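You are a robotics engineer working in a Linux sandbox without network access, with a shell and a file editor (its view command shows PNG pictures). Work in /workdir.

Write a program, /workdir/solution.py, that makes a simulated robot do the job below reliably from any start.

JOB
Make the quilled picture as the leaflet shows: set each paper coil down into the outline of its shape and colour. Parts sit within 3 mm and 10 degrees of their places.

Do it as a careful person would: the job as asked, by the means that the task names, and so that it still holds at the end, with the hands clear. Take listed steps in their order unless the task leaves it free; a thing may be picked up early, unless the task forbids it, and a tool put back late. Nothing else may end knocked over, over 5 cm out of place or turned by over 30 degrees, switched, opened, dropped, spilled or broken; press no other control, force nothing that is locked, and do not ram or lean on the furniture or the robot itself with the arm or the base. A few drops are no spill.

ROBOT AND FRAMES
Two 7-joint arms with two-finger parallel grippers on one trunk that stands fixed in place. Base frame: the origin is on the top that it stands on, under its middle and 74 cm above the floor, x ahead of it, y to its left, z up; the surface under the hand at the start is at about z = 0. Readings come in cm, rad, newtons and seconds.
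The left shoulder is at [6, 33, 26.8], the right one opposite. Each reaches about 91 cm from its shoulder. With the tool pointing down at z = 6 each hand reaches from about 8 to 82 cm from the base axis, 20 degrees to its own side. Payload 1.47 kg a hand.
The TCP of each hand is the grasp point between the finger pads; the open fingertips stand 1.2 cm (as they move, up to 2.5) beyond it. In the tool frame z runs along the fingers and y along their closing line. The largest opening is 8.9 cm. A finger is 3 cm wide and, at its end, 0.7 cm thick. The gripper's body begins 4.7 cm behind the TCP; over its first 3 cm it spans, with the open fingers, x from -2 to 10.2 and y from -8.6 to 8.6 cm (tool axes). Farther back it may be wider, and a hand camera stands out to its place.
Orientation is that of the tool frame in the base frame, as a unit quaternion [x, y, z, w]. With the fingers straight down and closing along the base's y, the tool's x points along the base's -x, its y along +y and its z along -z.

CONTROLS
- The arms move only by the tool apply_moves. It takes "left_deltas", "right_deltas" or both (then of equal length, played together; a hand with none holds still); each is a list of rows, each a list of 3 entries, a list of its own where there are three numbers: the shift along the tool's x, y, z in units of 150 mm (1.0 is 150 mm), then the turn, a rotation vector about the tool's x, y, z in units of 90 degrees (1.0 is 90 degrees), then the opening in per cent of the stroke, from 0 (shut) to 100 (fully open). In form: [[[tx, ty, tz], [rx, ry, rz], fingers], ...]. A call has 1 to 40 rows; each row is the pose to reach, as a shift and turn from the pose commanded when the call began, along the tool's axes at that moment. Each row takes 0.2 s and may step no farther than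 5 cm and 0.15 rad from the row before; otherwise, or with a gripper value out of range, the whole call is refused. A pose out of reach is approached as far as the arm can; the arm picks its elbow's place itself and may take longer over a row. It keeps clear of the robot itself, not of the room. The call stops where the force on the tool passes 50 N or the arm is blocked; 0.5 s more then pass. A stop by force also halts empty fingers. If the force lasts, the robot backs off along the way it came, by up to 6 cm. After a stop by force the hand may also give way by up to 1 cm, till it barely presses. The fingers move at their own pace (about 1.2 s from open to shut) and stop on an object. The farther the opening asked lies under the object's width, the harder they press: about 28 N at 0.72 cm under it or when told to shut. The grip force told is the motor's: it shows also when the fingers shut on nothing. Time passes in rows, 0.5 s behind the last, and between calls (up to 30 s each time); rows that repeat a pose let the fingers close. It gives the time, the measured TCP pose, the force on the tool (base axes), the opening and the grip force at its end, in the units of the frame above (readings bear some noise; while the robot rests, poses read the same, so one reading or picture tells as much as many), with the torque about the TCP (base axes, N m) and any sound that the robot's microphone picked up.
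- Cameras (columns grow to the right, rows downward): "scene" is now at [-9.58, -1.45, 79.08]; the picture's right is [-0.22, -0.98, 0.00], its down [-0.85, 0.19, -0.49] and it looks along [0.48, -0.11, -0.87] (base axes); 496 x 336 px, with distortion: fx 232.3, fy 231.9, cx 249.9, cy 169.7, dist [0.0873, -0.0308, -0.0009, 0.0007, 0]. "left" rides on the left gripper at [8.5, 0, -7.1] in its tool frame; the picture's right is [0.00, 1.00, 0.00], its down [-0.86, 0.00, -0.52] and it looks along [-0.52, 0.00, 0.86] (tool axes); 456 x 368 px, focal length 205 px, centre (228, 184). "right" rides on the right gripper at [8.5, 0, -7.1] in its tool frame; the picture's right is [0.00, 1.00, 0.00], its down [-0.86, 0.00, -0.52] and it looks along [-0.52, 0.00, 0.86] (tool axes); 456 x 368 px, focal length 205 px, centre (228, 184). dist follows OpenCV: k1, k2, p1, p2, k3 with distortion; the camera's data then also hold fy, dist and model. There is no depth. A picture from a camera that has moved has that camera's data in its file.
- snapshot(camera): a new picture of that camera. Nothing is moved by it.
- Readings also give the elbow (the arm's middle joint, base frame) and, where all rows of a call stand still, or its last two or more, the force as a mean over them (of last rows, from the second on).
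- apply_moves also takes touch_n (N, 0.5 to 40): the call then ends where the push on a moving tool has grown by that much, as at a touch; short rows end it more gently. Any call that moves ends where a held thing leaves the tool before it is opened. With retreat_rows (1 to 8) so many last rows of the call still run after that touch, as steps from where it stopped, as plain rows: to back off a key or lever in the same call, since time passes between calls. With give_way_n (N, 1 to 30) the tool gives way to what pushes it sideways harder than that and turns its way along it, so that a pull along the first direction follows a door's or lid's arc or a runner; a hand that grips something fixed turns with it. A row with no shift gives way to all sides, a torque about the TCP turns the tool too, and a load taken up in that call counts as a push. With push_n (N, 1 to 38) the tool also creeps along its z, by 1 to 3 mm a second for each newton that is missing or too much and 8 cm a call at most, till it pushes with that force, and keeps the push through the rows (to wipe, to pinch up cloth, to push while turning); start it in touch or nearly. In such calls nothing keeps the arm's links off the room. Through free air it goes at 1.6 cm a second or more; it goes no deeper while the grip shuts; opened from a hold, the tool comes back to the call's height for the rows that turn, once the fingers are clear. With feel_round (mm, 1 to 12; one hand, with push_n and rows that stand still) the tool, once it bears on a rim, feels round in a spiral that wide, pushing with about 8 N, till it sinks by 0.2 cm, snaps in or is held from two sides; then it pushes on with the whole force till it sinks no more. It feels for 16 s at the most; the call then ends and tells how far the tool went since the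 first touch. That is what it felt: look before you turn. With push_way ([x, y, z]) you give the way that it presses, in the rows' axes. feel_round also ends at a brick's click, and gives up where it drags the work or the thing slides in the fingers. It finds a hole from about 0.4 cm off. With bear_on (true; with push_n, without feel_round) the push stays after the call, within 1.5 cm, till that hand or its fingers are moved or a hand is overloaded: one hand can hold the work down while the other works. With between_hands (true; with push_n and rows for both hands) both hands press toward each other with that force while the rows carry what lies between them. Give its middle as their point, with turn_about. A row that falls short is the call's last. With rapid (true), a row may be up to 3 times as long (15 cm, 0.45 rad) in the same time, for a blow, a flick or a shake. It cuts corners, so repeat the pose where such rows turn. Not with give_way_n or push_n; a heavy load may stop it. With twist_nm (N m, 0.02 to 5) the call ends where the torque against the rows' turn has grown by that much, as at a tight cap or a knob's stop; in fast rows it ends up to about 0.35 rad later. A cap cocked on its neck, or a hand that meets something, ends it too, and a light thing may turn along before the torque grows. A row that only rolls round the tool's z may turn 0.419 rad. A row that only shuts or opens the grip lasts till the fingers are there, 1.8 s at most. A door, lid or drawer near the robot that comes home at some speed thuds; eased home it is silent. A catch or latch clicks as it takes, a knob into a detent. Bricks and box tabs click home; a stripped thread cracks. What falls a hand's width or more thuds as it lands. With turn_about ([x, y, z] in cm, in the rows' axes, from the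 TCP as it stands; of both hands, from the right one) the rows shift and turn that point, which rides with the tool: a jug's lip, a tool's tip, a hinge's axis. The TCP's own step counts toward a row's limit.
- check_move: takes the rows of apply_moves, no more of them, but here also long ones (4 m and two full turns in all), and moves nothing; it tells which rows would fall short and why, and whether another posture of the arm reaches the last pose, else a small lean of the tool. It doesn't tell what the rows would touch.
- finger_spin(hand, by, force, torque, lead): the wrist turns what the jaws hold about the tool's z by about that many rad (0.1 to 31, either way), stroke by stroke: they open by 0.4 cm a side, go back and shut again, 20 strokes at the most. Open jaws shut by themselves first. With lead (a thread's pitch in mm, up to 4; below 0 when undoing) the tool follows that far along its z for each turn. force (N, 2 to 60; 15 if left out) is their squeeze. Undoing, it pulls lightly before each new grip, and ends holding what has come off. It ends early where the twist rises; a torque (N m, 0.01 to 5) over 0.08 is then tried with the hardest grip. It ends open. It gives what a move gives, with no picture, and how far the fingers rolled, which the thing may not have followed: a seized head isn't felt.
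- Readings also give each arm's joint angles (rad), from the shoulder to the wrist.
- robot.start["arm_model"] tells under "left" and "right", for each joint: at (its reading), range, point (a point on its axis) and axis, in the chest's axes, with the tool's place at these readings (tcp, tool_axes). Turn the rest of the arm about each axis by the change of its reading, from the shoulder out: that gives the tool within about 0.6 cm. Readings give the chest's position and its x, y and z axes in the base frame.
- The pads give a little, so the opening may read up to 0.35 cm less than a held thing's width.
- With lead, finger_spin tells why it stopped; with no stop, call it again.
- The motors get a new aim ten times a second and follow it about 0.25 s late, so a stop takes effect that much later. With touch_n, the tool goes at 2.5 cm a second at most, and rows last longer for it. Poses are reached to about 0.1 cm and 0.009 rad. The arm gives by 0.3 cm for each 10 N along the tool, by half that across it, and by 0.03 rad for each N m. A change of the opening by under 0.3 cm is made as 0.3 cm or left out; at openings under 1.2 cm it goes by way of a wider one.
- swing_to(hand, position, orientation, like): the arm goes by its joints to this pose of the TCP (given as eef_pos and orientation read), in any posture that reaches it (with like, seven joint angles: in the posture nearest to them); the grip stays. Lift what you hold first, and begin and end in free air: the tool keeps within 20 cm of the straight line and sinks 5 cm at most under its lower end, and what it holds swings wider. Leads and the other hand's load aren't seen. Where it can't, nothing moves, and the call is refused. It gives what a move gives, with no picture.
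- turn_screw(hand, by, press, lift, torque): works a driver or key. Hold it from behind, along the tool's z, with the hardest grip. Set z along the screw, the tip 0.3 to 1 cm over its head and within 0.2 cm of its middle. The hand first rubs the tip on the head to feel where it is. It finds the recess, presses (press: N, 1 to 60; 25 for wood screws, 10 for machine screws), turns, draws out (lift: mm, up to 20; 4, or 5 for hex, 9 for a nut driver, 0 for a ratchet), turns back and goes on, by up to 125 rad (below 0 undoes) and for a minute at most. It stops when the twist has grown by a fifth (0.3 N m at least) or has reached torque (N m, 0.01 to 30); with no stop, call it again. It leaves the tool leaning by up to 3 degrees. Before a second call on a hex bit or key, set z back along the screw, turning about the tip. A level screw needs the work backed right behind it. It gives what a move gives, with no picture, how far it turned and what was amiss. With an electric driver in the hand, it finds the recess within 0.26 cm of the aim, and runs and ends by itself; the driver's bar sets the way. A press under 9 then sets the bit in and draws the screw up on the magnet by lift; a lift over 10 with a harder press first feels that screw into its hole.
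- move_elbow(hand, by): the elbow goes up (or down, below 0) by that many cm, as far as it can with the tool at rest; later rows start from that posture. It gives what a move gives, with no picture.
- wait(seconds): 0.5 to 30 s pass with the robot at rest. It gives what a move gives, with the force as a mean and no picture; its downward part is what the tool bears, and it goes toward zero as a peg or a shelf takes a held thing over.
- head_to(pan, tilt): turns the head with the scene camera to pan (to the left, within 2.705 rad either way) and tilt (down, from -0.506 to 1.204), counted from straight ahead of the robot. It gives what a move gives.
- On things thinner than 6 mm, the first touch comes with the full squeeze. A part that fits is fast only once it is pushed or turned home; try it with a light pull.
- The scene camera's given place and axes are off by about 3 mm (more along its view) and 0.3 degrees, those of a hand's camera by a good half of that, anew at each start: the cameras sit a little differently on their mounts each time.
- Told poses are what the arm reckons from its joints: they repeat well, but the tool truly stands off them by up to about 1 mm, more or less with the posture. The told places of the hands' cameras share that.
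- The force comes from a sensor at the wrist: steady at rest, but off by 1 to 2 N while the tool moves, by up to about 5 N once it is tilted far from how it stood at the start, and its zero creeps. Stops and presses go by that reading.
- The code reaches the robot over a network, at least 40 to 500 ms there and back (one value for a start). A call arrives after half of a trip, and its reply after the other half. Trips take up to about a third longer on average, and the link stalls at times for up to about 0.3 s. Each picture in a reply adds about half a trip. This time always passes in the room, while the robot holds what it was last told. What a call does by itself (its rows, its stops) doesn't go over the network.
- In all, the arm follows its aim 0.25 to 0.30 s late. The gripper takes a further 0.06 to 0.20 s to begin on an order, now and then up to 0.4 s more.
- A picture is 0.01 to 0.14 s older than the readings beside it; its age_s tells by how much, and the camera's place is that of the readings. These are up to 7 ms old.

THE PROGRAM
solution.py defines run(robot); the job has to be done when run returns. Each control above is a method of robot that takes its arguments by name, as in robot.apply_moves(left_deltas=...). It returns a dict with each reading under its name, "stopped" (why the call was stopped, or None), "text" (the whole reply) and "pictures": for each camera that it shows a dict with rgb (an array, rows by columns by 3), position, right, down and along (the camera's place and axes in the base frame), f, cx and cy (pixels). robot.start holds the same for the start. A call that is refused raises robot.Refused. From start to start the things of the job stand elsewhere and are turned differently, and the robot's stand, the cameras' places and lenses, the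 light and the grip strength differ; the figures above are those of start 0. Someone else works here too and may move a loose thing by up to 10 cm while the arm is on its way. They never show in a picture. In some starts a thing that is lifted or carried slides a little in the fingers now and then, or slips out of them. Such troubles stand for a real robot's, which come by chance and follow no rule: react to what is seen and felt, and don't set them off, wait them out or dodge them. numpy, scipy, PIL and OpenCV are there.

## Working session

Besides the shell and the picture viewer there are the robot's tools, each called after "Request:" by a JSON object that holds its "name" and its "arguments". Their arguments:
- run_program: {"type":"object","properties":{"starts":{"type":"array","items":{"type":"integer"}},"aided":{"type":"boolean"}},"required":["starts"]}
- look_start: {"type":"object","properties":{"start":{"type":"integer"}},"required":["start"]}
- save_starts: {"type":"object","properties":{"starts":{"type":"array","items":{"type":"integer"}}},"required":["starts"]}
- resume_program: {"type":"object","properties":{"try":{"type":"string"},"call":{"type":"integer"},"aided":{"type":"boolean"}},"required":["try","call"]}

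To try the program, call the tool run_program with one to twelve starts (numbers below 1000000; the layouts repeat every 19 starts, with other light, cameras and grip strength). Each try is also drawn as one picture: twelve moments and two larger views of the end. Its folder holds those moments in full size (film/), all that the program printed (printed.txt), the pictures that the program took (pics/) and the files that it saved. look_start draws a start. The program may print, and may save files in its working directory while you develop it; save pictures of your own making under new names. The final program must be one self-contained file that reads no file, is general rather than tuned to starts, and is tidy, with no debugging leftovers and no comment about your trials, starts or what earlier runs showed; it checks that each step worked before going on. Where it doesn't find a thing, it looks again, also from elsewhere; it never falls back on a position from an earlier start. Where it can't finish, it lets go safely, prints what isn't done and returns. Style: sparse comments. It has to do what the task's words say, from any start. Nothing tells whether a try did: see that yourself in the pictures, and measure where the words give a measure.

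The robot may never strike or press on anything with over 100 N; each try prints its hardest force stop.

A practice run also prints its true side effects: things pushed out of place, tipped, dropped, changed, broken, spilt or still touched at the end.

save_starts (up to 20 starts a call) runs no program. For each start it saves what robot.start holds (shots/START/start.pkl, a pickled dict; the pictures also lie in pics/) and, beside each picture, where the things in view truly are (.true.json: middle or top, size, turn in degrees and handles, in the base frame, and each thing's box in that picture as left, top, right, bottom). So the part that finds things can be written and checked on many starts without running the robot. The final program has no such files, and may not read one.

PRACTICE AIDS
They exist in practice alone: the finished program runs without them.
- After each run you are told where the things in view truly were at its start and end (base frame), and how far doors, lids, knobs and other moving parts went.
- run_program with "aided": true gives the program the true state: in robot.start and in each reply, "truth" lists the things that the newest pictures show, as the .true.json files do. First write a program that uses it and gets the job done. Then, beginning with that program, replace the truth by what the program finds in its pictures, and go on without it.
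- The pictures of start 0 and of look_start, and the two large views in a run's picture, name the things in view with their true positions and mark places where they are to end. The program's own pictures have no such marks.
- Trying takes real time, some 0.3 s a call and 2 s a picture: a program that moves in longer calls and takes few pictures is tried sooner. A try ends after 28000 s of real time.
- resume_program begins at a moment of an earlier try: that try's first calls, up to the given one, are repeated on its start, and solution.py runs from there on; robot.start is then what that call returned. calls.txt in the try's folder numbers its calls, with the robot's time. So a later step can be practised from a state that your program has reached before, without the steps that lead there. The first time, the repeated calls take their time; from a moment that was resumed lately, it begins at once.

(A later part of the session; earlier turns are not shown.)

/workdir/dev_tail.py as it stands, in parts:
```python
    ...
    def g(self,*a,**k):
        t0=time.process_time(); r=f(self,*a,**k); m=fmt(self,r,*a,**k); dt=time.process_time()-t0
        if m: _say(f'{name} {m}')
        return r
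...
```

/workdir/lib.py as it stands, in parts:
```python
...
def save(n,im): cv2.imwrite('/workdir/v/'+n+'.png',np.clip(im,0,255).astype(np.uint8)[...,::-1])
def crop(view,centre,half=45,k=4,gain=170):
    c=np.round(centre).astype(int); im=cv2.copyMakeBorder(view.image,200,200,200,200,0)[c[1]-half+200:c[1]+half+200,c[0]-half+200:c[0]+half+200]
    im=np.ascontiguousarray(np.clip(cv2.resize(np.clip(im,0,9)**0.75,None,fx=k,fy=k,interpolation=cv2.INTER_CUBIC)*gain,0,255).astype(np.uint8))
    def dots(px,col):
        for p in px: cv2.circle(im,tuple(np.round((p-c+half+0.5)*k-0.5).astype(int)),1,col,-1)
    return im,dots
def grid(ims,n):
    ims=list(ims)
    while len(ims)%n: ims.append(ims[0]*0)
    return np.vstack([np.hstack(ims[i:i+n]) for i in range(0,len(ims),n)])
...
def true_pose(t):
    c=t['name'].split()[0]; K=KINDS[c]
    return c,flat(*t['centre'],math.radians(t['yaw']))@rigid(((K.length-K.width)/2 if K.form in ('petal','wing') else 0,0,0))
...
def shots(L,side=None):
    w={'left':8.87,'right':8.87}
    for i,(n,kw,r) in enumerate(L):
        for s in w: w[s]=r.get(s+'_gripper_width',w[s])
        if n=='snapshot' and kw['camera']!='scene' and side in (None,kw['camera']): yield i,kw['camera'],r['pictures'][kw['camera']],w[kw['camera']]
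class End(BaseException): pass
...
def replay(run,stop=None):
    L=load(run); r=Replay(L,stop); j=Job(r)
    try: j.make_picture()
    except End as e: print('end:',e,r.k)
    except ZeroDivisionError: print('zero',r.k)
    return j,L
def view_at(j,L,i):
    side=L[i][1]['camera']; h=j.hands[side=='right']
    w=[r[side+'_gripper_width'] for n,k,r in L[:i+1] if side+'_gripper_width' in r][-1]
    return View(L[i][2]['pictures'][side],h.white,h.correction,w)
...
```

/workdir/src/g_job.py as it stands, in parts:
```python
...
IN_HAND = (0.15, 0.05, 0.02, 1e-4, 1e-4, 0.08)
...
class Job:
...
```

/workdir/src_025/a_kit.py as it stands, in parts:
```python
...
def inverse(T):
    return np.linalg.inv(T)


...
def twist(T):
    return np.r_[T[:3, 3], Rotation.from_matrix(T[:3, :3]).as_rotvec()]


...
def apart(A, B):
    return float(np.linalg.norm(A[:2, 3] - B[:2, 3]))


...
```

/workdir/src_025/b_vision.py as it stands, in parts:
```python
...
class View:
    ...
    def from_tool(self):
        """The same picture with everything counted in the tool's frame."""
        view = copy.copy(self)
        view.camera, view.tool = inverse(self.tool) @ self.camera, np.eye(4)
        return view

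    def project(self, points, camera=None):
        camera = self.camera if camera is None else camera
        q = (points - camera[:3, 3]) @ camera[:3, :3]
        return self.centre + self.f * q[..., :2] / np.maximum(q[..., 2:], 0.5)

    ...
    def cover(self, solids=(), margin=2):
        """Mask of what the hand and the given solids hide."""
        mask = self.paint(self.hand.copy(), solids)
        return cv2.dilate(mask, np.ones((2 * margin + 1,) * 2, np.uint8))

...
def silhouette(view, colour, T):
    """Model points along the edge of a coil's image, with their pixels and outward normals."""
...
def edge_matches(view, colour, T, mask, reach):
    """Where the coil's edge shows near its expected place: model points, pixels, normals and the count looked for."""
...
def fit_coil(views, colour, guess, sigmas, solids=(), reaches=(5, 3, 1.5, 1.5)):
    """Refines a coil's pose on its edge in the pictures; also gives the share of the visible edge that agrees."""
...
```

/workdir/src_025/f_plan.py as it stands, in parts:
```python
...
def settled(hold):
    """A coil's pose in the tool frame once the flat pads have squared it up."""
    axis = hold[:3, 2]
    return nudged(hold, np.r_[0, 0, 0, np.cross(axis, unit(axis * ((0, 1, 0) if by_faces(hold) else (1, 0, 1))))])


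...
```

```bash
cd /workdir; cat src/b_vision.py
```

```text
# ---------------------------------------------------------------- pictures

def camera_pose(picture):
    axes = np.array([picture['right'], picture['down'], picture['along']], float).T
    T = rigid(picture['position'])
    T[:3, :3] = Rotation.from_matrix(axes).as_matrix()
    return T


class View:
    """A pinhole picture in units of the mat's colour, with the camera's pose and, on a hand, the tool's."""

    def __init__(self, picture, white, correction=np.eye(4), opening=None):
        rgb = np.asarray(picture['rgb'])
        self.f = float(picture['f'])
        self.centre = np.array([picture['cx'] - 0.5, picture['cy'] - 0.5])
        if picture.get('dist') is not None:
            lens = np.array([[self.f, 0, self.centre[0]], [0, picture.get('fy', self.f), self.centre[1]], [0, 0, 1]])
            ideal = lens.copy()
            ideal[1, 1] = self.f
            rgb = cv2.undistort(rgb, lens, np.array(picture['dist'], float), None, ideal)
        self.raw = rgb.astype(np.float32)
        self.image = self.raw / np.float32(white)
        self.told = camera_pose(picture)
        self.camera = self.told @ correction
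        self.tool = None
        self.fits = {}
        self.hand = np.zeros(rgb.shape[:2], np.uint8)
        if opening is not None:
            self.tool = self.told @ inverse(CAMERA_MOUNT)
            self.hand[330:] = 1
            self.paint(self.hand, [carry(self.tool, b) for b in finger_boxes(opening)])

    def from_tool(self):
        """The same picture with everything counted in the tool's frame."""
        view = copy.copy(self)
        view.camera, view.tool = inverse(self.tool) @ self.camera, np.eye(4)
        return view

    def project(self, points, camera=None):
        camera = self.camera if camera is None else camera
        q = (points - camera[:3, 3]) @ camera[:3, :3]
        return self.centre + self.f * q[..., :2] / np.maximum(q[..., 2:], 0.5)

    def ground(self, pixels, z):
        rays = np.c_[(np.reshape(pixels, (-1, 2)) - self.centre) / self.f, np.ones(np.size(pixels) // 2)]
        rays = rays @ self.camera[:3, :3].T
        return self.camera[:3, 3] + rays * ((z - self.camera[2, 3]) / np.minimum(rays[:, 2:], -0.02))

    def sample(self, pixels, image=None):
        image = self.image if image is None else image
        grid = pixels.reshape(-1, pixels.shape[-2], 2).astype(np.float32)
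        values = cv2.remap(image, grid, None, cv2.INTER_LINEAR, borderMode=cv2.BORDER_REPLICATE)
        return values.reshape(pixels.shape[:-1] + image.shape[2:])

    def paint(self, mask, solids, origin=(0, 0)):
        for solid in solids:
            pixels = np.clip(self.project(solid) - origin, -2000, 2000)
            cv2.fillConvexPoly(mask, cv2.convexHull(np.round(pixels * 16).astype(np.int32)), 1, shift=4)
        return mask

    def cover(self, solids=(), margin=2):
        """Mask of what the hand and the given solids hide."""
        mask = self.paint(self.hand.copy(), solids)
        return cv2.dilate(mask, np.ones((2 * margin + 1,) * 2, np.uint8))

    def clear(self, pixels, mask, border=4):
        rows, cols = mask.shape
        u, v = np.round(np.clip(pixels, -1, 1e4)).astype(int).T
        inside = (u >= border) & (u < cols - border) & (v >= border) & (v < rows - border)
        return inside & (mask[v.clip(0, rows - 1), u.clip(0, cols - 1)] == 0)

    def top_view(self, frame, half, cell, z):
        """The plane z seen from above; columns run along the frame's x and rows along its y."""
        xs, ys = (np.arange(-round(h / cell), round(h / cell) + 1) * cell for h in half)
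        grid = np.stack(np.broadcast_arrays(xs[None], ys[:, None], z), -1)
        pixels = self.project(carry(frame, grid))
        seen = self.clear(pixels.reshape(-1, 2), self.hand, 1).reshape(grid.shape[:2])
        return self.sample(pixels), seen

    def evidence(self, colour):
        """For each pixel, from -1 to 1, whether it has this coil colour rather than another colour of the scene."""
        if not self.fits:
            smooth = cv2.GaussianBlur(self.image, (0, 0), 0.6)
            tints = {name: kind.tint for name, kind in KINDS.items()} | dict(enumerate((GREY, CANVAS, WOOD, RIM)))
            self.fits.update({name: likeness(smooth, tint, 0.05, 0.012) for name, tint in tints.items()})
            shaded = likeness(smooth, SHADED_BROWN, 0.05, 0.012) * np.clip((0.9 - smooth.sum(-1)) / 0.3, 0, 1)
            self.fits['brown'] = np.maximum(self.fits['brown'], shaded)
        own, rival = self.fits[colour], np.max([fit for name, fit in self.fits.items() if name != colour], 0)
        return (own - rival) / (own + rival + 0.02)


def likeness(colours, tint, spread, noise=0.025):
    """Near 1 where a colour is the tint in any light; very dark colours fit every tint."""
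    along = colours @ unit(tint).astype(np.float32)
    off = np.maximum((colours ** 2).sum(-1) - along ** 2, 0)
    return np.exp(-0.5 * off / (spread * np.abs(along) + noise) ** 2)


def robust_fit(residuals, sigmas, start=None, steps=4):
    """Least squares over pixel residuals with outliers weighted down and the parameters tied to zero by sigmas."""
    sigmas = np.asarray(sigmas, float)
    x = np.zeros(len(sigmas)) if start is None else start.copy()
    for step in range(steps):
        r = residuals(x)
        J = np.stack([(residuals(x + 1e-4 * e) - r) / 1e-4 for e in np.eye(len(x))], 1)
        scale = max(0.45, 1.5 * np.median(np.abs(r)))
        w = 1 / (1 + (r / scale) ** 2) / max(1.0, scale)
        x -= np.linalg.solve(J.T @ (J * w[:, None]) + np.diag(sigmas ** -2), J.T @ (w * r) + x / sigmas ** 2)
    return x


def peak(scores, offsets):
    rows = np.arange(len(scores))
    k = scores.argmax(1).clip(1, len(offsets) - 2)
    before, best, after = scores[rows, k - 1], scores[rows, k], scores[rows, k + 1]
    fraction = np.clip(0.5 * (before - after) / np.minimum(before - 2 * best + after, -1e-9), -1, 1)
    return offsets[k] + fraction * (offsets[1] - offsets[0]), best


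# ---------------------------------------------------------------- board and tray

CANVAS_GLARE = 1.35  # pixels by which the bright canvas shows beyond its edge


def opponent(image):
    total = image.sum(-1) + 0.1
    return np.stack([(image[..., 0] - image[..., 1]) / total, (image[..., 1] - image[..., 2]) / total,
                     0.15 * np.log(total)], -1).astype(np.float32)


@lru_cache(maxsize=None)
def board_pattern(cell):
    half = np.array(BOARD_SIZE) / 2
    size = int(round(np.hypot(*half) / 0.05))
    image = np.zeros((2 * size + 1, 2 * size + 1, 3), np.float32)

    def fill(points, tint, level):
        cv2.fillConvexPoly(image, np.round(points[:, :2] / 0.05 + size).astype(np.int32), [c * level for c in tint])
    for inset, tint, level in ((0, FRAME, 1.1), (FRAME_WIDTH, CANVAS, 3.4)):
        x, y = half - inset
        fill(box(-x, x, -y, y, 0, 0)[:4], tint, level)
    for index, (colour, *_) in enumerate(OUTLINES):
        fill(carry(seat(index), contour(colour, 0.3)[0]), RIM, 2.0)
        fill(carry(seat(index), contour(colour)[0]), KINDS[colour].tint, 1.7)
    return cv2.GaussianBlur(image, (0, 0), 0.7 * cell / 0.05), size


def search_board(view, around, reach, cell, yaws):
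    """The board's pose that best matches its whole pattern, and the match from 0 to 1."""
    pattern, size = board_pattern(cell)
    nx, ny = (int(s / 2 / cell) for s in BOARD_SIZE)
    grid = np.stack(np.meshgrid(np.arange(-nx, nx + 1), np.arange(-ny, ny + 1)), -1) * cell / 0.05 + size
    template = opponent(cv2.remap(pattern, grid.astype(np.float32), None, cv2.INTER_LINEAR))
    best = (flat(around[0], around[1], 0, 0), -1.0)
    for yaw in yaws:
        frame = flat(around[0], around[1], 0, yaw)
        top, seen = view.top_view(frame, (nx * cell + reach, ny * cell + reach), cell, RIM_Z - 0.2)
        if not seen.any():
            continue
        top = opponent(top)
        top[~seen] = top[seen].mean(0)
        scores = cv2.matchTemplate(top, template, cv2.TM_CCOEFF_NORMED)
        _, score, _, place = cv2.minMaxLoc(scores)
        if score > best[1]:
            x, y = (np.array(place) - (np.array(scores.shape[::-1]) - 1) / 2) * cell
            best = (frame @ rigid((x, y, 0)), score)
    return best


def fan(board, degrees, step):
    return heading(board) + np.radians(np.arange(-degrees, degrees + 0.1, step))


def track_board(view, board):
    """The board's pose in a close picture, sought near its last known one and, failing that, farther afield."""
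    found, match = search_board(view, board[:2, 3], 2.5, 0.15, fan(board, 3, 1))
    if match < 0.6:
        rough, _ = search_board(view, board[:2, 3], 13, 0.3, fan(board, 45, 3))
        found, _ = max((found, match), search_board(view, rough[:2, 3], 1.0, 0.15, fan(rough, 3, 1)), key=lambda f: f[1])
    return found


def canvas_white(view, board):
    """The picture's value of a neutral grey, judged from the bare canvas."""
    spots = [(x, y, CANVAS_Z) for x in np.arange(1.8, 11, 0.5) for y in (-0.6, -1.1, -1.6)]
    spots += [(x, y, CANVAS_Z) for x in (1.4, 1.9) for y in np.arange(-8, 8, 0.5)]
    pixels = view.project(carry(board, spots))
    pixels = pixels[view.clear(pixels, view.hand)]
    if len(pixels) < 10:
        return None
    values = view.sample(pixels, view.raw)
    lit = values[(values.sum(1) >= np.percentile(values.sum(1), 30)) & (values.max(1) < 250)]
    return np.median(lit if len(lit) > 5 else values, 0) / (3.5 * np.array(CANVAS))


def rim_matches(view, board, mask, reach):
    """Where the rims' tops show near their expected places: model points, pixels, normals and the count looked for."""
    points, normals = rim_lines()
    pixels, across = image_normals(view, board, points, normals)
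    half = np.abs(((view.project(carry(board, points + RIM_HALF * normals)) - pixels) * across).sum(1))
    keep = view.clear(pixels, mask, 8) & (half > 0.95)
    points, pixels, across, half = points[keep], pixels[keep], across[keep], half[keep, None]
    if not len(points):
        return points, pixels, across, 0
    offsets = np.arange(-reach, reach + 0.01, 0.25)

    def colours(shift):
        return view.sample(pixels[:, None] + across[:, None] * (offsets + shift)[..., None])
    middle, left, right = colours(0 * half), colours(-half - 0.8), colours(half + 0.8)
    steps = np.linalg.norm(colours(0.8 - half) - left, axis=-1) * np.linalg.norm(colours(half - 0.8) - right, axis=-1)
    brighter = middle.sum(-1) > np.minimum(left.sum(-1), right.sum(-1))
    shift, score = peak(np.sqrt(steps) * likeness(middle, RIM, 0.06) * brighter, offsets)
    found = score > 0.04
    return points[found], (pixels + across * shift[:, None])[found], across[found], len(points)


def step_middle(view, pixels, normals, shift):
    """Refines the shifts to where the colour is half way from one side of an edge to the other."""
    window = np.arange(-2.5, 2.51, 0.5)
    for _ in range(2):
        profile = view.sample(pixels[:, None] + normals[:, None] * (shift[:, None] + window)[..., None])
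        inner, outer = profile[:, :3].mean(1), profile[:, -3:].mean(1)
        share = ((profile - outer[:, None]) * (inner - outer)[:, None]).sum(-1)
        share /= ((inner - outer) ** 2).sum(-1)[:, None] + 1e-6
        shift = shift + np.clip(share[:, 2:-2].clip(0, 1).sum(1) * 0.5 - 1.75, -0.7, 0.7)
    return shift


def both_sides(view, pixels, normals, reach):
    """Shifts along the normals, and for each of them the colours just before and just behind."""
    offsets = np.arange(-reach - 2.5, reach + 2.51, 0.5)
    profile = view.sample(pixels[:, None] + normals[:, None] * offsets[:, None])
    n = len(offsets) - 10
    return (offsets[5:-5], *(sum(profile[:, k:k + n] for k in ks) / 3 for ks in ((1, 2, 3), (7, 8, 9))))


def rectangle(size, step):
    """Points along the sides of a rectangle about the origin, and their outward normals."""
    x, y = np.array(size) / 2
    sides = [((s * x, t, 0), (s, 0, 0)) for s in (1, -1) for t in np.arange(step - y, y - step / 2, step)]
    sides += [((t, s * y, 0), (0, s, 0)) for s in (1, -1) for t in np.arange(step - x, x - step / 2, step)]
    return np.array(sides).transpose(1, 0, 2)


def image_normals(view, T, points, normals):
    """The pixels of points on level edges, and the directions square to those edges in the picture."""
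    pixels = view.project(carry(T, points))
    along = unit(view.project(carry(T, points + 0.01 * np.cross((0, 0, 1), normals))) - pixels)
    return pixels, np.c_[-along[:, 1], along[:, 0]]


def frame_matches(view, board, mask, reach):
    """Where the canvas shows to end at the frame: model points, pixels, normals and the count looked for."""
    points, normals = rectangle(np.subtract(BOARD_SIZE, 2 * FRAME_WIDTH), 0.4)
    wall_hidden = ((carry(inverse(board), view.camera[:3, 3]) - points) * normals).sum(1) > 0
    points[:, 2] = np.where(wall_hidden, FRAME_Z, CANVAS_Z)
    pixels, across = image_normals(view, board, points, normals)
    pixels = pixels + CANVAS_GLARE * across
    keep = view.clear(pixels - 3 * across, mask, 8) & view.clear(pixels + 3 * across, mask, 8)
    points, pixels, across = points[keep], pixels[keep], across[keep]
    if not len(points):
        return points, pixels, across, 0
    offsets, inner, outer = both_sides(view, pixels, across, reach)
    shift, score = peak(np.log((inner[..., 2] + 0.03) / (outer[..., 2] + 0.03)) * likeness(inner, CANVAS, 0.1), offsets)
    pixels = pixels + across * (step_middle(view, pixels, across, shift)[:, None] - CANVAS_GLARE)
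    found = score > 0.3
    return points[found], pixels[found], across[found], len(points)


def misfit(view, T, match, camera=None):
    points, pixels, normals = match[:3]
    return ((view.project(carry(T, points), camera) - pixels) * normals).sum(1)


def board_matches(view, board, mask, reach):
    rims, frame = rim_matches(view, board, mask, reach), frame_matches(view, board, mask, reach)
    return [np.vstack(pair) for pair in zip(rims[:3], frame[:3])], rims, frame


def fit_board(view, guess, mask):
    """Refines the board's pose in one picture; gives None unless both its rims and its frame agree with that."""
    x = np.zeros(6)
    for reach in (5, 2.5, 1.5):
        match, *parts = board_matches(view, guess @ rigid(x[:3], x[3:]), mask, reach)
        if len(match[0]) < 40:
            return None
        x = robust_fit(lambda x: misfit(view, guess @ rigid(x[:3], x[3:]), match), (1, 1, 0.08, 0.003, 0.003, 0.1), x)
    board = guess @ rigid(x[:3], x[3:])
    agreeing = [(np.abs(misfit(view, board, part)) < 0.6).sum() for part in parts]
    return board if all(count + 4 >= 0.28 * part[3] for count, part in zip(agreeing, parts)) else None


def level(board):
    return flat(board[0, 3], board[1, 3], 0, heading(board))


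def fit_mount(views, boards):
    """The error of a hand camera's told pose, from pictures of the board taken at several turns of the wrist."""
    matches = [board_matches(v, b, v.cover((), 3), 1.5)[0] for v, b in zip(views, boards)]
    start = level(boards[0])

    def residuals(x):
        board, correction = start @ flat(x[6], x[7], 0, x[8]), rigid(x[:3], x[3:6])
        return np.concatenate([misfit(v, board, m, v.told @ correction) for v, m in zip(views, matches)])
    x = robust_fit(residuals, (0.2, 0.2, 0.2, 0.002, 0.001, 0.001, 2, 2, 0.1), steps=10)
    return rigid(x[:3], x[3:6]), start @ flat(x[6], x[7], 0, x[8])


def greyness(image):
    return likeness(image, GREY, 0.05) - likeness(image, WOOD, 0.07)


def search_tray(view, board):
    cell, reach = 0.3, 14.0
    nx, ny = (int(s / 2 / cell) for s in TRAY_SIZE)
    template = np.full((2 * ny + 17, 2 * nx + 17), -1, np.float32)
    template[8:-8, 8:-8] = 0
    template[9:-9, 9:-9] = 1
    template[17:-17, 17:-17] = 0
    best = (None, -np.inf)
    for yaw in np.radians(np.arange(-20, 20.1, 1)):
        frame = flat(board[0, 3], board[1, 3], 0, yaw)
        top, seen = view.top_view(frame, ((nx + 8) * cell + reach, (ny + 8) * cell + reach), cell, 1.0)
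        scores = cv2.matchTemplate((greyness(top) * seen).astype(np.float32), template, cv2.TM_CCORR)
        _, score, _, place = cv2.minMaxLoc(scores)
        if score > best[1]:
            x, y = (np.array(place) - (np.array(scores.shape[::-1]) - 1) / 2) * cell
            best = (frame @ rigid((x, y, 0)), score)
    return best[0]


def fit_tray(views, guess):
    """Refines the tray's pose on the line where the grey mat meets its wooden rim."""
    points, normals = rectangle(TRAY_SIZE, 1.0)
    offsets = np.arange(-1.6, 1.61, 0.05)
    rows = []
    for view in views:
        eye = carry(inverse(guess), view.camera[:3, 3])
        line = points.copy()
        line[:, 2] = np.where(((eye - points) * normals).sum(1) > 0, TRAY_RIM_Z, MAT_Z)
        pixels = view.project(carry(guess, line[:, None] + normals[:, None] * offsets[:, None]))
        keep = view.clear(pixels[:, 0], view.hand) & view.clear(pixels[:, -1], view.hand)
        keep &= np.linalg.norm(pixels[:, 0] - pixels[:, -1], axis=1) > 12
        if keep.any():
            grey = greyness(view.sample(pixels[keep]))
            step = np.r_[np.ones(8), 0, -np.ones(8)][None] / 8
            shift, score = peak(cv2.filter2D(grey, -1, step)[:, 8:-8], offsets[8:-8])
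            rows.append(np.c_[(line[keep] + normals[keep] * shift[:, None]), line[keep], normals[keep]][score > 0.7])
    rows = np.vstack(rows) if rows else np.zeros((0, 9))
    if len(rows) < 20:
        return guess
    x = robust_fit(lambda x: 5 * ((carry(flat(x[0], x[1], 0, x[2]), rows[:, 3:6]) - rows[:, :3]) * rows[:, 6:]).sum(1),
                   (0.5, 0.5, 0.01), steps=8)
    return guess @ flat(x[0], x[1], 0, x[2])


# ---------------------------------------------------------------- coils

def silhouette(view, colour, T):
    """Model points along the edge of a coil's image, with their pixels and outward normals."""
    corners = prism(colour)
    pixels = view.project(carry(T, corners))
    ring = cv2.convexHull(pixels.astype(np.float32), returnPoints=False)[:, 0]
    ring = np.r_[ring, ring[0]]
    sides = np.diff(pixels[ring], axis=0)
    arc = np.r_[0, np.cumsum(np.linalg.norm(sides, axis=1))]
    count = int(np.clip(arc[-1] / 1.5, 16, 160))
    stations = (np.arange(count) + 0.5) * arc[-1] / count
    points = np.stack([np.interp(stations, arc, c) for c in corners[ring].T], 1)
    sides = unit(sides[np.searchsorted(arc, stations).clip(1, len(sides)) - 1])
    return points, view.project(carry(T, points)), np.c_[sides[:, 1], -sides[:, 0]]


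def edge_matches(view, colour, T, mask, reach):
    """Where the coil's edge shows near its expected place: model points, pixels, normals and the count looked for."""
    points, pixels, normals = silhouette(view, colour, T)
    keep = view.clear(pixels, mask)
    points, pixels, normals = points[keep], pixels[keep], normals[keep]
    if not len(points):
        return points, pixels, normals, 0
    offsets, inner, outer = both_sides(view, pixels, normals, reach)
    tint = KINDS[colour].tint
    contrast = np.linalg.norm(inner - outer, axis=-1) / (np.linalg.norm(inner + outer, axis=-1) + 0.15)
    score = np.sqrt(contrast) * likeness(inner, tint, 0.09) * (1 - 0.85 * likeness(outer, tint, 0.06))
    shift, best = peak(score, offsets)
    pixels = pixels + normals * step_middle(view, pixels, normals, shift)[:, None]
    found = best > 0.12
    return points[found], pixels[found], normals[found], len(points)


LEVEL = (1, 1, 0.01, 1e-4, 1e-4, 0.5)
FREE = (1, 1, 1, 0.5, 0.5, 0.5)


def nudged(T, x):
    """A pose shifted by x[:3] and turned about its own origin by x[3:6], both along the outer axes."""
    return rigid(T[:3, 3] + x[:3], x[3:6]) @ rigid(-T[:3, 3]) @ T


def fit_coil(views, colour, guess, sigmas, solids=(), reaches=(5, 3, 1.5, 1.5)):
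    """Refines a coil's pose on its edge in the pictures; also gives the share of the visible edge that agrees."""
    masks = [view.cover(solids) for view in views]
    sigmas, x = np.r_[sigmas, 0.08], np.zeros(7)
    if KINDS[colour].form == 'round' and lean(guess) < 0.1:
        sigmas[5] = 1e-4

    def residuals(x):
        return np.concatenate([misfit(v, nudged(guess, x), m) + x[6] for v, m in zip(views, matches)])
    for reach in reaches:
        matches = [edge_matches(v, colour, nudged(guess, x), m, reach) for v, m in zip(views, masks)]
        if sum(len(m[0]) for m in matches) < 10:
            return guess, 0.0
        x = robust_fit(residuals, sigmas, x, 3)
    return nudged(guess, x), (np.abs(residuals(x)) < 0.8).sum() / sum(m[3] for m in matches)
```

```bash
cd /workdir; cat > t68.py <<'E'
from lib import *
import sys
ims=[]
def truth_pose(L,i,colour,near):
    T=[true_pose(t)[1] for t in L[i][2].get('truth',[]) if t['name'].startswith(colour+' ') and 'coil' in t['name']]
    return min(T,key=lambda p:apart(p,near)) if T else None
for run in ('025_start34','025_start23'):
    rec=[]
    mh=Job.measure_hold
    def m2(self,g):
        h=mh(self,g); rec.append((self.robot.k,g.coil.colour,h,g.hand.pose.copy(),settled(inverse(g.hand.pose)@g.coil.oriented))); return h
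    Job.measure_hold=m2
    j,L=replay(run); Job.measure_hold=mh
    for k,c,h,P,guess in rec:
        if c not in ('yellow',): continue
        tp=truth_pose(L,k,c,P); e=twist(inverse(inverse(P)@tp)@h.pose)*10 if tp is not None else None
        eg=twist(inverse(inverse(P)@tp)@guess)*10
        v=h.view if False else view_at(j,L,k).from_tool()
        _,agree=fit_coil([v],c,h.pose,IN_HAND,reaches=(1.5,))
        print(run,k,c,h.exact,'fit err',e[[0,1,5]].round(2),'guess err',eg[[0,1,5]].round(2),round(agree,2),'tip dir',h.pose[0,0].round(1))
        im,dots=crop(v,v.project(h.pose[:3,3]),60,3,120)
        m=edge_matches(v,c,h.pose,v.cover(()),1.5)
        dots(silhouette(v,c,inverse(P)@tp)[1],(0,0,255)); dots(m[1],(255,0,0))
        cv2.putText(im,f'{k}',(5,20),0,0.6,(255,255,255)); ims.append(im)
save('a',grid(ims,4))
E
python3 t68.py
```

```text
025_start34 109 yellow True fit err [-1.49 -0.78  0.05] guess err [-1.63 -0.55  0.11] 0.88 tip dir -1.0
025_start34 122 yellow True fit err [-0.38  0.85  0.12] guess err [-0.74  0.42  0.2 ] 0.67 tip dir 1.0
025_start34 136 yellow False fit err [ 0.6   0.27 -0.02] guess err [-0.12 -0.18  0.04] 0.3 tip dir 1.0
025_start34 146 yellow True fit err [ 1.7  -0.22 -0.24] guess err [ 0.43 -0.36 -0.08] 0.55 tip dir 1.0
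025_start34 162 yellow False fit err [1.74 0.19 0.09] guess err [ 0.52 -0.13  0.05] 0.45 tip dir 1.0
025_start34 172 yellow True fit err [ 2.24  0.19 -0.15] guess err [ 0.37 -0.18 -0.1 ] 0.5 tip dir 1.0
025_start34 190 yellow True fit err [-0.87 -0.02  0.07] guess err [-0.38  0.18  0.09] 0.94 tip dir 0.0
025_start34 200 yellow False fit err [ 0.75  0.36 -0.19] guess err [-0.95  0.62 -0.01] 0.27 tip dir 1.0
025_start34 218 yellow False fit err [-1.53  0.49 -0.09] guess err [-0.64  0.24  0.08] 0.72 tip dir 1.0
025_start34 228 yellow True fit err [-0.14 -0.34  0.06] guess err [-1.6  -0.27  0.01] 0.58 tip dir 1.0
025_start23 143 yellow True fit err [-1.57 -0.28  0.04] guess err [-1.53 -0.93  0.03] 0.69 tip dir 1.0
025_start23 161 yellow False fit err [-2.25  0.5   0.01] guess err [-1.8   0.94  0.31] 0.76 tip dir 1.0
025_start23 171 yellow False fit err [ 0.63  1.13 -0.09] guess err [-0.99  1.06  0.03] 0.47 tip dir 1.0
025_start23 181 yellow True fit err [1.93 1.99 0.02] guess err [-0.37  1.04 -0.17] 0.51 tip dir 1.0
025_start23 212 yellow True fit err [-0.23 -0.3   0.03] guess err [-0.51 -1.06 -0.05] 0.65 tip dir 1.0
025_start23 225 yellow True fit err [-0.23 -0.13 -0.02] guess err [ 0.    0.24 -0.01] 0.87 tip dir -1.0
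025_start23 238 yellow True fit err [-0.33 -0.33  0.06] guess err [-0.83 -0.61 -0.13] 0.89 tip dir -1.0
```

View /workdir/v/a.png

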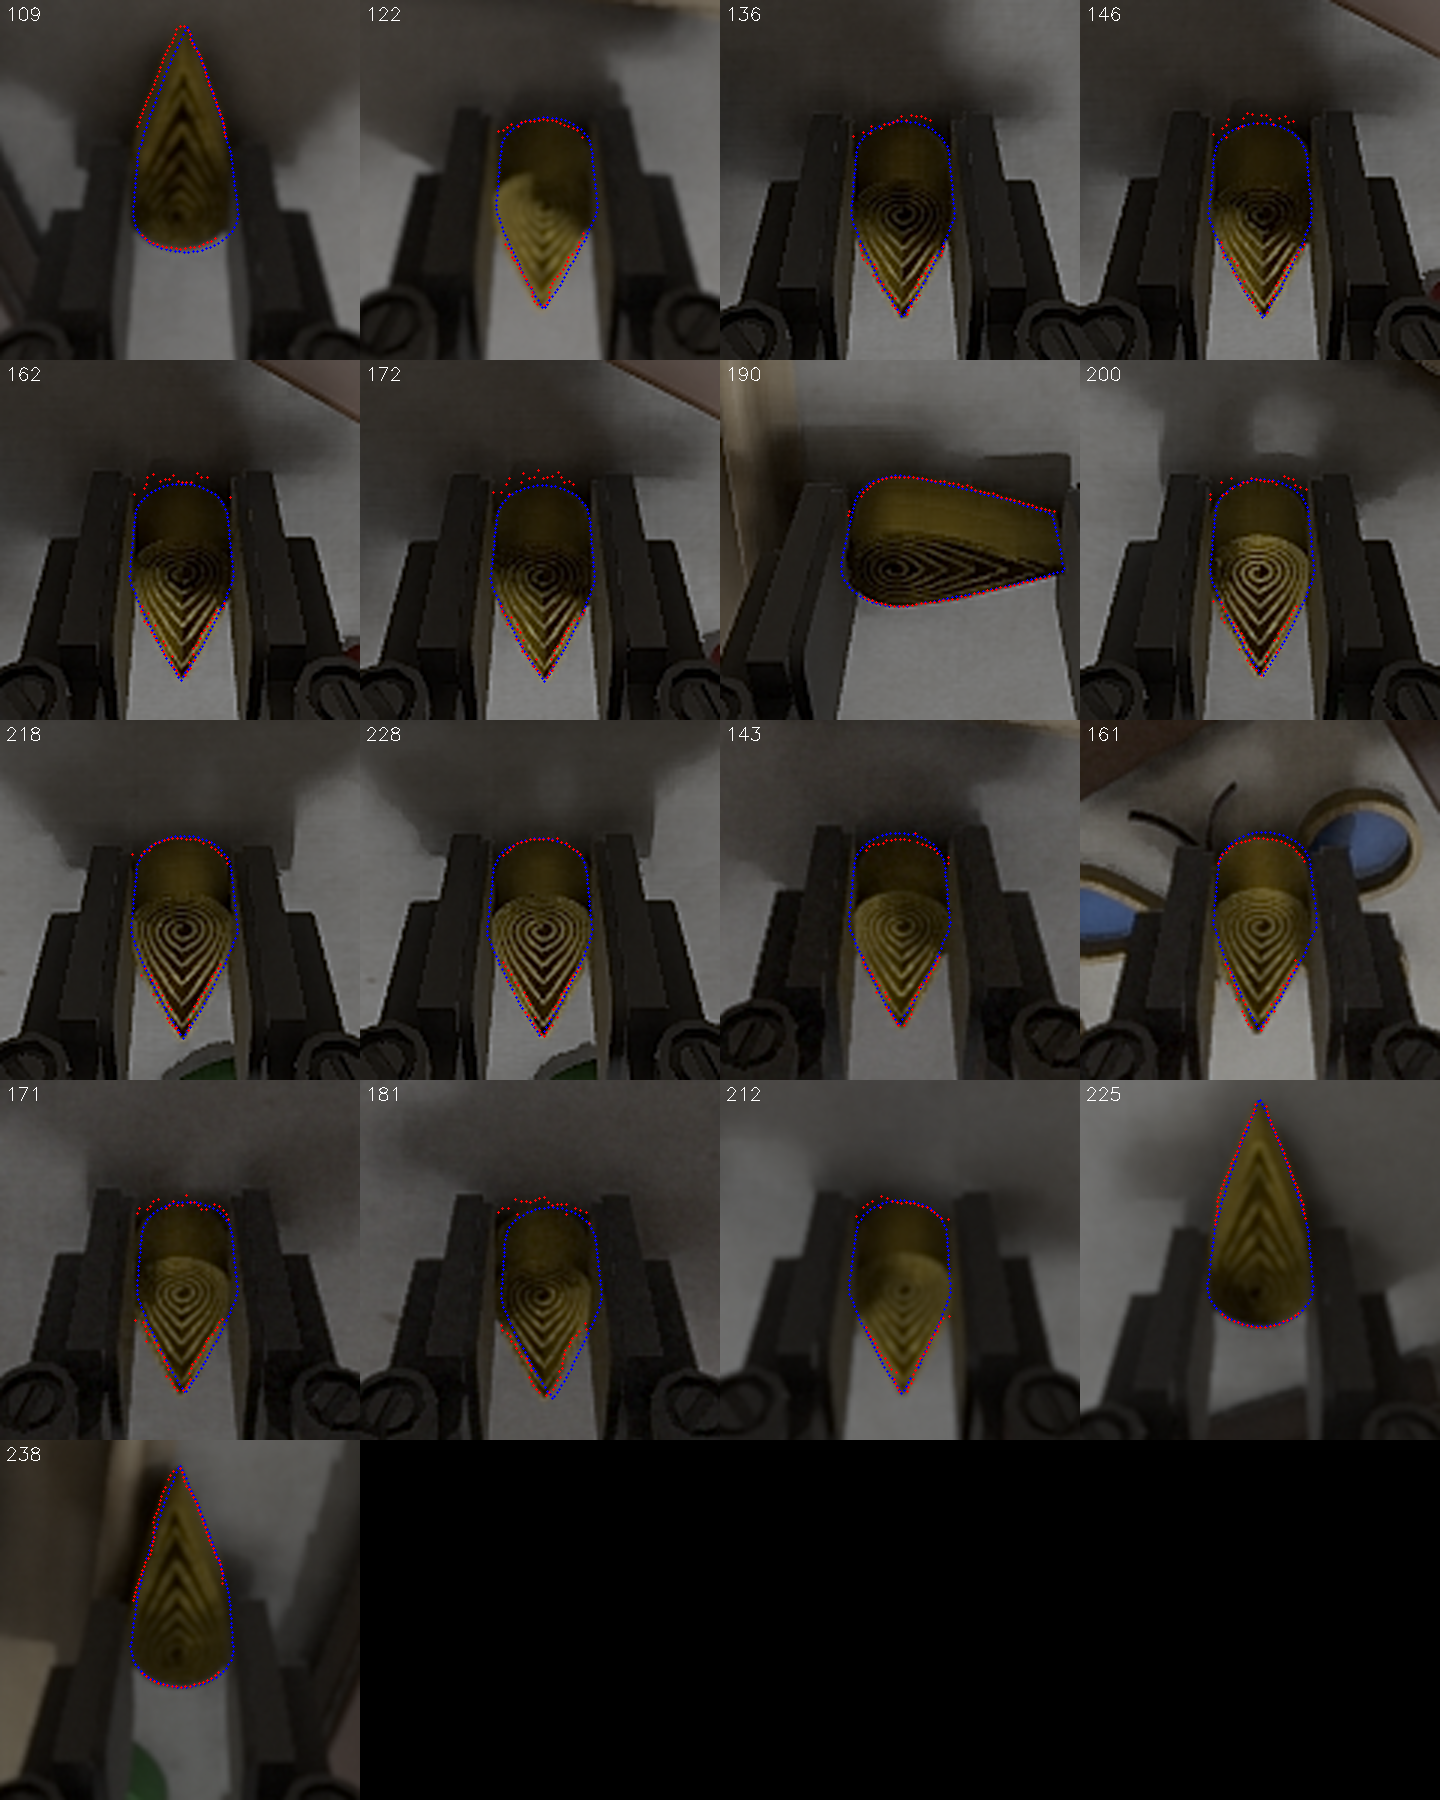

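```bash
cd /workdir; cat src/c_spot.py | sed -n 95,169p; cat > t69.py <<'E'
from lib import *
ims=[]
for run,ks in (('025_start34',(136,146,162,172,200,218)),('025_start23',(171,181))):
    rec={}
    mh=Job.measure_hold
    def m2(self,g):
        h=mh(self,g); rec[self.robot.k]=(g.coil.colour,h,settled(inverse(g.hand.pose)@g.coil.oriented)); return h
    Job.measure_hold=m2
    j,L=replay(run); Job.measure_hold=mh
    for k in ks:
        c,h,guess=rec[k]; guess[1,3]=h.pose[1,3]
        k2=next(i for i in range(k+1,k+9) if L[i][0]=='snapshot')
        for kk in (k,k2):
            v=view_at(j,L,kk).from_tool()
            p,agree=fit_coil([v],c,guess,IN_HAND,reaches=(3,1.5,1.5))
            print(run,kk,(twist(inverse(guess)@p)*10)[[0,1,2,5]].round(2),round(agree,2))
            im,dots=crop(v,v.project(h.pose[:3,3]),60,3,120)
            dots(edge_matches(v,c,p,v.cover(()),1.5)[1],(255,0,0))
            cv2.putText(im,f'{kk}',(5,20),0,0.6,(255,255,255)); ims.append(im)
save('a',grid(ims,4))
E
python3 t69.py; cat runs/02[1-5]*/trace.txt | grep -o "insert [A-Za-z]* [a-z]* dz [-0-9.]*" | awk '{print $5}' | sort -n | uniq -c | awk '{printf "%s:%s ",$2,$1}'
```

```text
    steps = np.arange(-12, 12.1, 0.3)
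    places = np.stack(np.meshgrid(around[0] + steps, around[1] + steps, np.arange(0.8, 5.5, 0.4)), -1)
    rough = votes(places, 13)
    if rough.max() < 0.1 * len(views):
        return None
    centre = places[np.unravel_index(rough.argmax(), rough.shape)]
    for reach in (2.6, 2.4):
        places = centre + np.stack(np.meshgrid(*[np.arange(-reach, reach + 0.01, 0.2)] * 3), -1)
        fine = votes(places, 3)
        centre = places[fine >= fine.max() - 0.6].mean(0)
    return centre


def likely_poses(views, maps, colour, around, floor):
    """Poses, tilted in any way, whose images best cover the evidence in several views; each with how well, up to 1."""
    maps = [np.pad(evidence[1:-1, 1:-1], 1) for evidence in maps]
    centre = hull_centre(views, maps, around)
    ground = None if centre is None else floor(centre)
    if ground is None:
        return
    middle = contour(colour, 0.0, 40)[0].mean(0) * 0.7
    scale = sum(np.linalg.norm(centre - view.camera[:3, 3]) ** -2 * view.f ** 2 for view in views)
    random = np.random.default_rng(0)

    def merit(T):
        solid = carry(T, prism(colour) - middle)
        return overlap(views, maps, solid) / scale - max(0.0, ground - solid[:, 2].min())

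    def climb(T, count, reach):
        best = merit(T)
        for size in np.geomspace(reach, reach / 3, count):
            trial = nudged(T, size * random.normal(size=6) * (random.random(6) < 0.6))
            best, T = max((best, T), (merit(trial), trial), key=lambda option: option[0])
        return T
    yaws = np.radians(np.arange(0, 1 if KINDS[colour].form == 'round' else 360, 22.5))
    for tilt in np.radians([0, 30, 60, 90]):
        poses = [flat(*centre, spin) @ rigid(turn=(tilt, 0, 0)) @ flat(0, 0, 0, yaw - spin)
                 for spin in np.radians(np.arange(0, 360 if tilt else 1, 22.5)) for yaw in yaws]
        for keep, count, reach in ((24, 50, 0.22), (6, 120, 0.15), (2, 160, 0.07)):
            poses = [climb(T, count, reach) for T in sorted(poses, key=merit)[-keep:]]
        for T in poses:
            T = T @ rigid(-middle, (0 if T[2, 2] > 0 else np.pi, 0, 0))
            solid = carry(T, prism(colour))
            yield T, overlap(views, maps, solid) / max(1.0, overlap(views, [np.ones_like(m) for m in maps], solid))


def grain(view, T, half, cell):
    """The fine lines on the top face of a coil in this pose, evened out against the light."""
    top, _ = view.top_view(T, half, cell, COIL_HEIGHT / 2)
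    shade = np.log(top.sum(-1) + 0.08)
    lines = cv2.GaussianBlur(shade, (0, 0), 0.0275 / cell) - cv2.GaussianBlur(shade, (0, 0), 0.055 / cell)
    return (lines / np.sqrt(cv2.GaussianBlur(lines ** 2, (0, 0), 0.2 / cell) + 0.01 ** 2)).astype(np.float32)


def displacement(before, after, colour, T):
    """How far a coil's top shows shifted from one picture to the next, and how well it is recognised there."""
    cell, half = 0.05, np.array(KINDS[colour][1:3]) / 2
    ring = contour(colour, -0.05)[0][:, :2]
    middle = (ring.min(0) + ring.max(0)) / 2
    T = T @ rigid((*middle, 0))
    sample, field = grain(before, T, half, cell), grain(after, T, half + 0.8, cell)
    ring = (ring - middle) / cell + (np.array(sample.shape[::-1]) - 1) / 2
    face = cv2.fillConvexPoly(np.zeros_like(sample), np.round(ring).astype(np.int32), 1)
    energy = cv2.matchTemplate(field ** 2, face, cv2.TM_CCORR) * (sample ** 2 * face).sum()
    match = cv2.matchTemplate(field, sample * face, cv2.TM_CCORR) / np.sqrt(np.maximum(energy, 1e-6))
    _, score, _, place = cv2.minMaxLoc(match)
    return cell * (np.array(place) - (np.array(match.shape[::-1]) - 1) / 2), score


def mirrored(view, T, sample):
    """Whether the spiral on a coil's top face winds the other way than in a sample of the grain round its eye."""
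    field = grain(view, T, (0.85, 0.65), 0.02)
    same, other = (max(cv2.matchTemplate(field, np.rot90(image, k).copy(), cv2.TM_CCOEFF_NORMED).max() for k in (0, 2))
                   for image in (sample, sample[::-1]))
    return other > same + 0.06
025_start34 136 [ 0.55  0.15  0.02 -0.02] 0.4
025_start34 138 [-0.45 -0.07 -0.01 -0.04] 0.7
025_start34 146 [ 1.32 -0.01  0.02 -0.13] 0.53
025_start34 148 [-0.34 -0.05  0.03 -0.06] 0.68
025_start34 162 [1.18 0.2  0.   0.07] 0.4
025_start34 164 [-0.19 -0.15 -0.02 -0.1 ] 0.67
025_start34 172 [ 1.84  0.03  0.01 -0.06] 0.53
025_start34 174 [-0.1  -0.12  0.05  0.12] 0.72
025_start34 200 [ 1.79 -0.   -0.08 -0.27] 0.32
025_start34 202 [ 0.49  0.12 -0.01  0.28] 0.67
025_start34 218 [-0.11  0.1  -0.06 -0.12] 0.66
025_start34 220 [-0.28  0.01 -0.02 -0.45] 0.86
025_start23 171 [ 1.58  0.07 -0.03 -0.08] 0.45
025_start23 173 [-0.05  0.05 -0.04 -0.01] 0.72
025_start23 181 [2.33 0.07 0.03 0.26] 0.47
025_start23 183 [ 0.2  -0.06  0.03  0.14] 0.37
-0.07:3 -0.06:1 -0.05:10 -0.04:12 -0.03:13 -0.02:33 -0.01:45 -0.00:25 0.00:23 0.01:50 0.02:39 0.03:31 0.04:19 0.05:14 0.06:11 0.07:3 0.08:2 0.09:1 0.10:1 0.11:3 0.12:1 0.14:2 0.16:1 0.18:1 0.20:1 0.26:2 0.28:1 0.29:3 0.31:3 0.32:1 0.33:2 0.34:5 0.35:2 0.36:7 0.37:1 0.38:1 0.40:2 0.42:1 0.44:1 0.48:1 0.49:1 0.58:1 0.69:1 
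```

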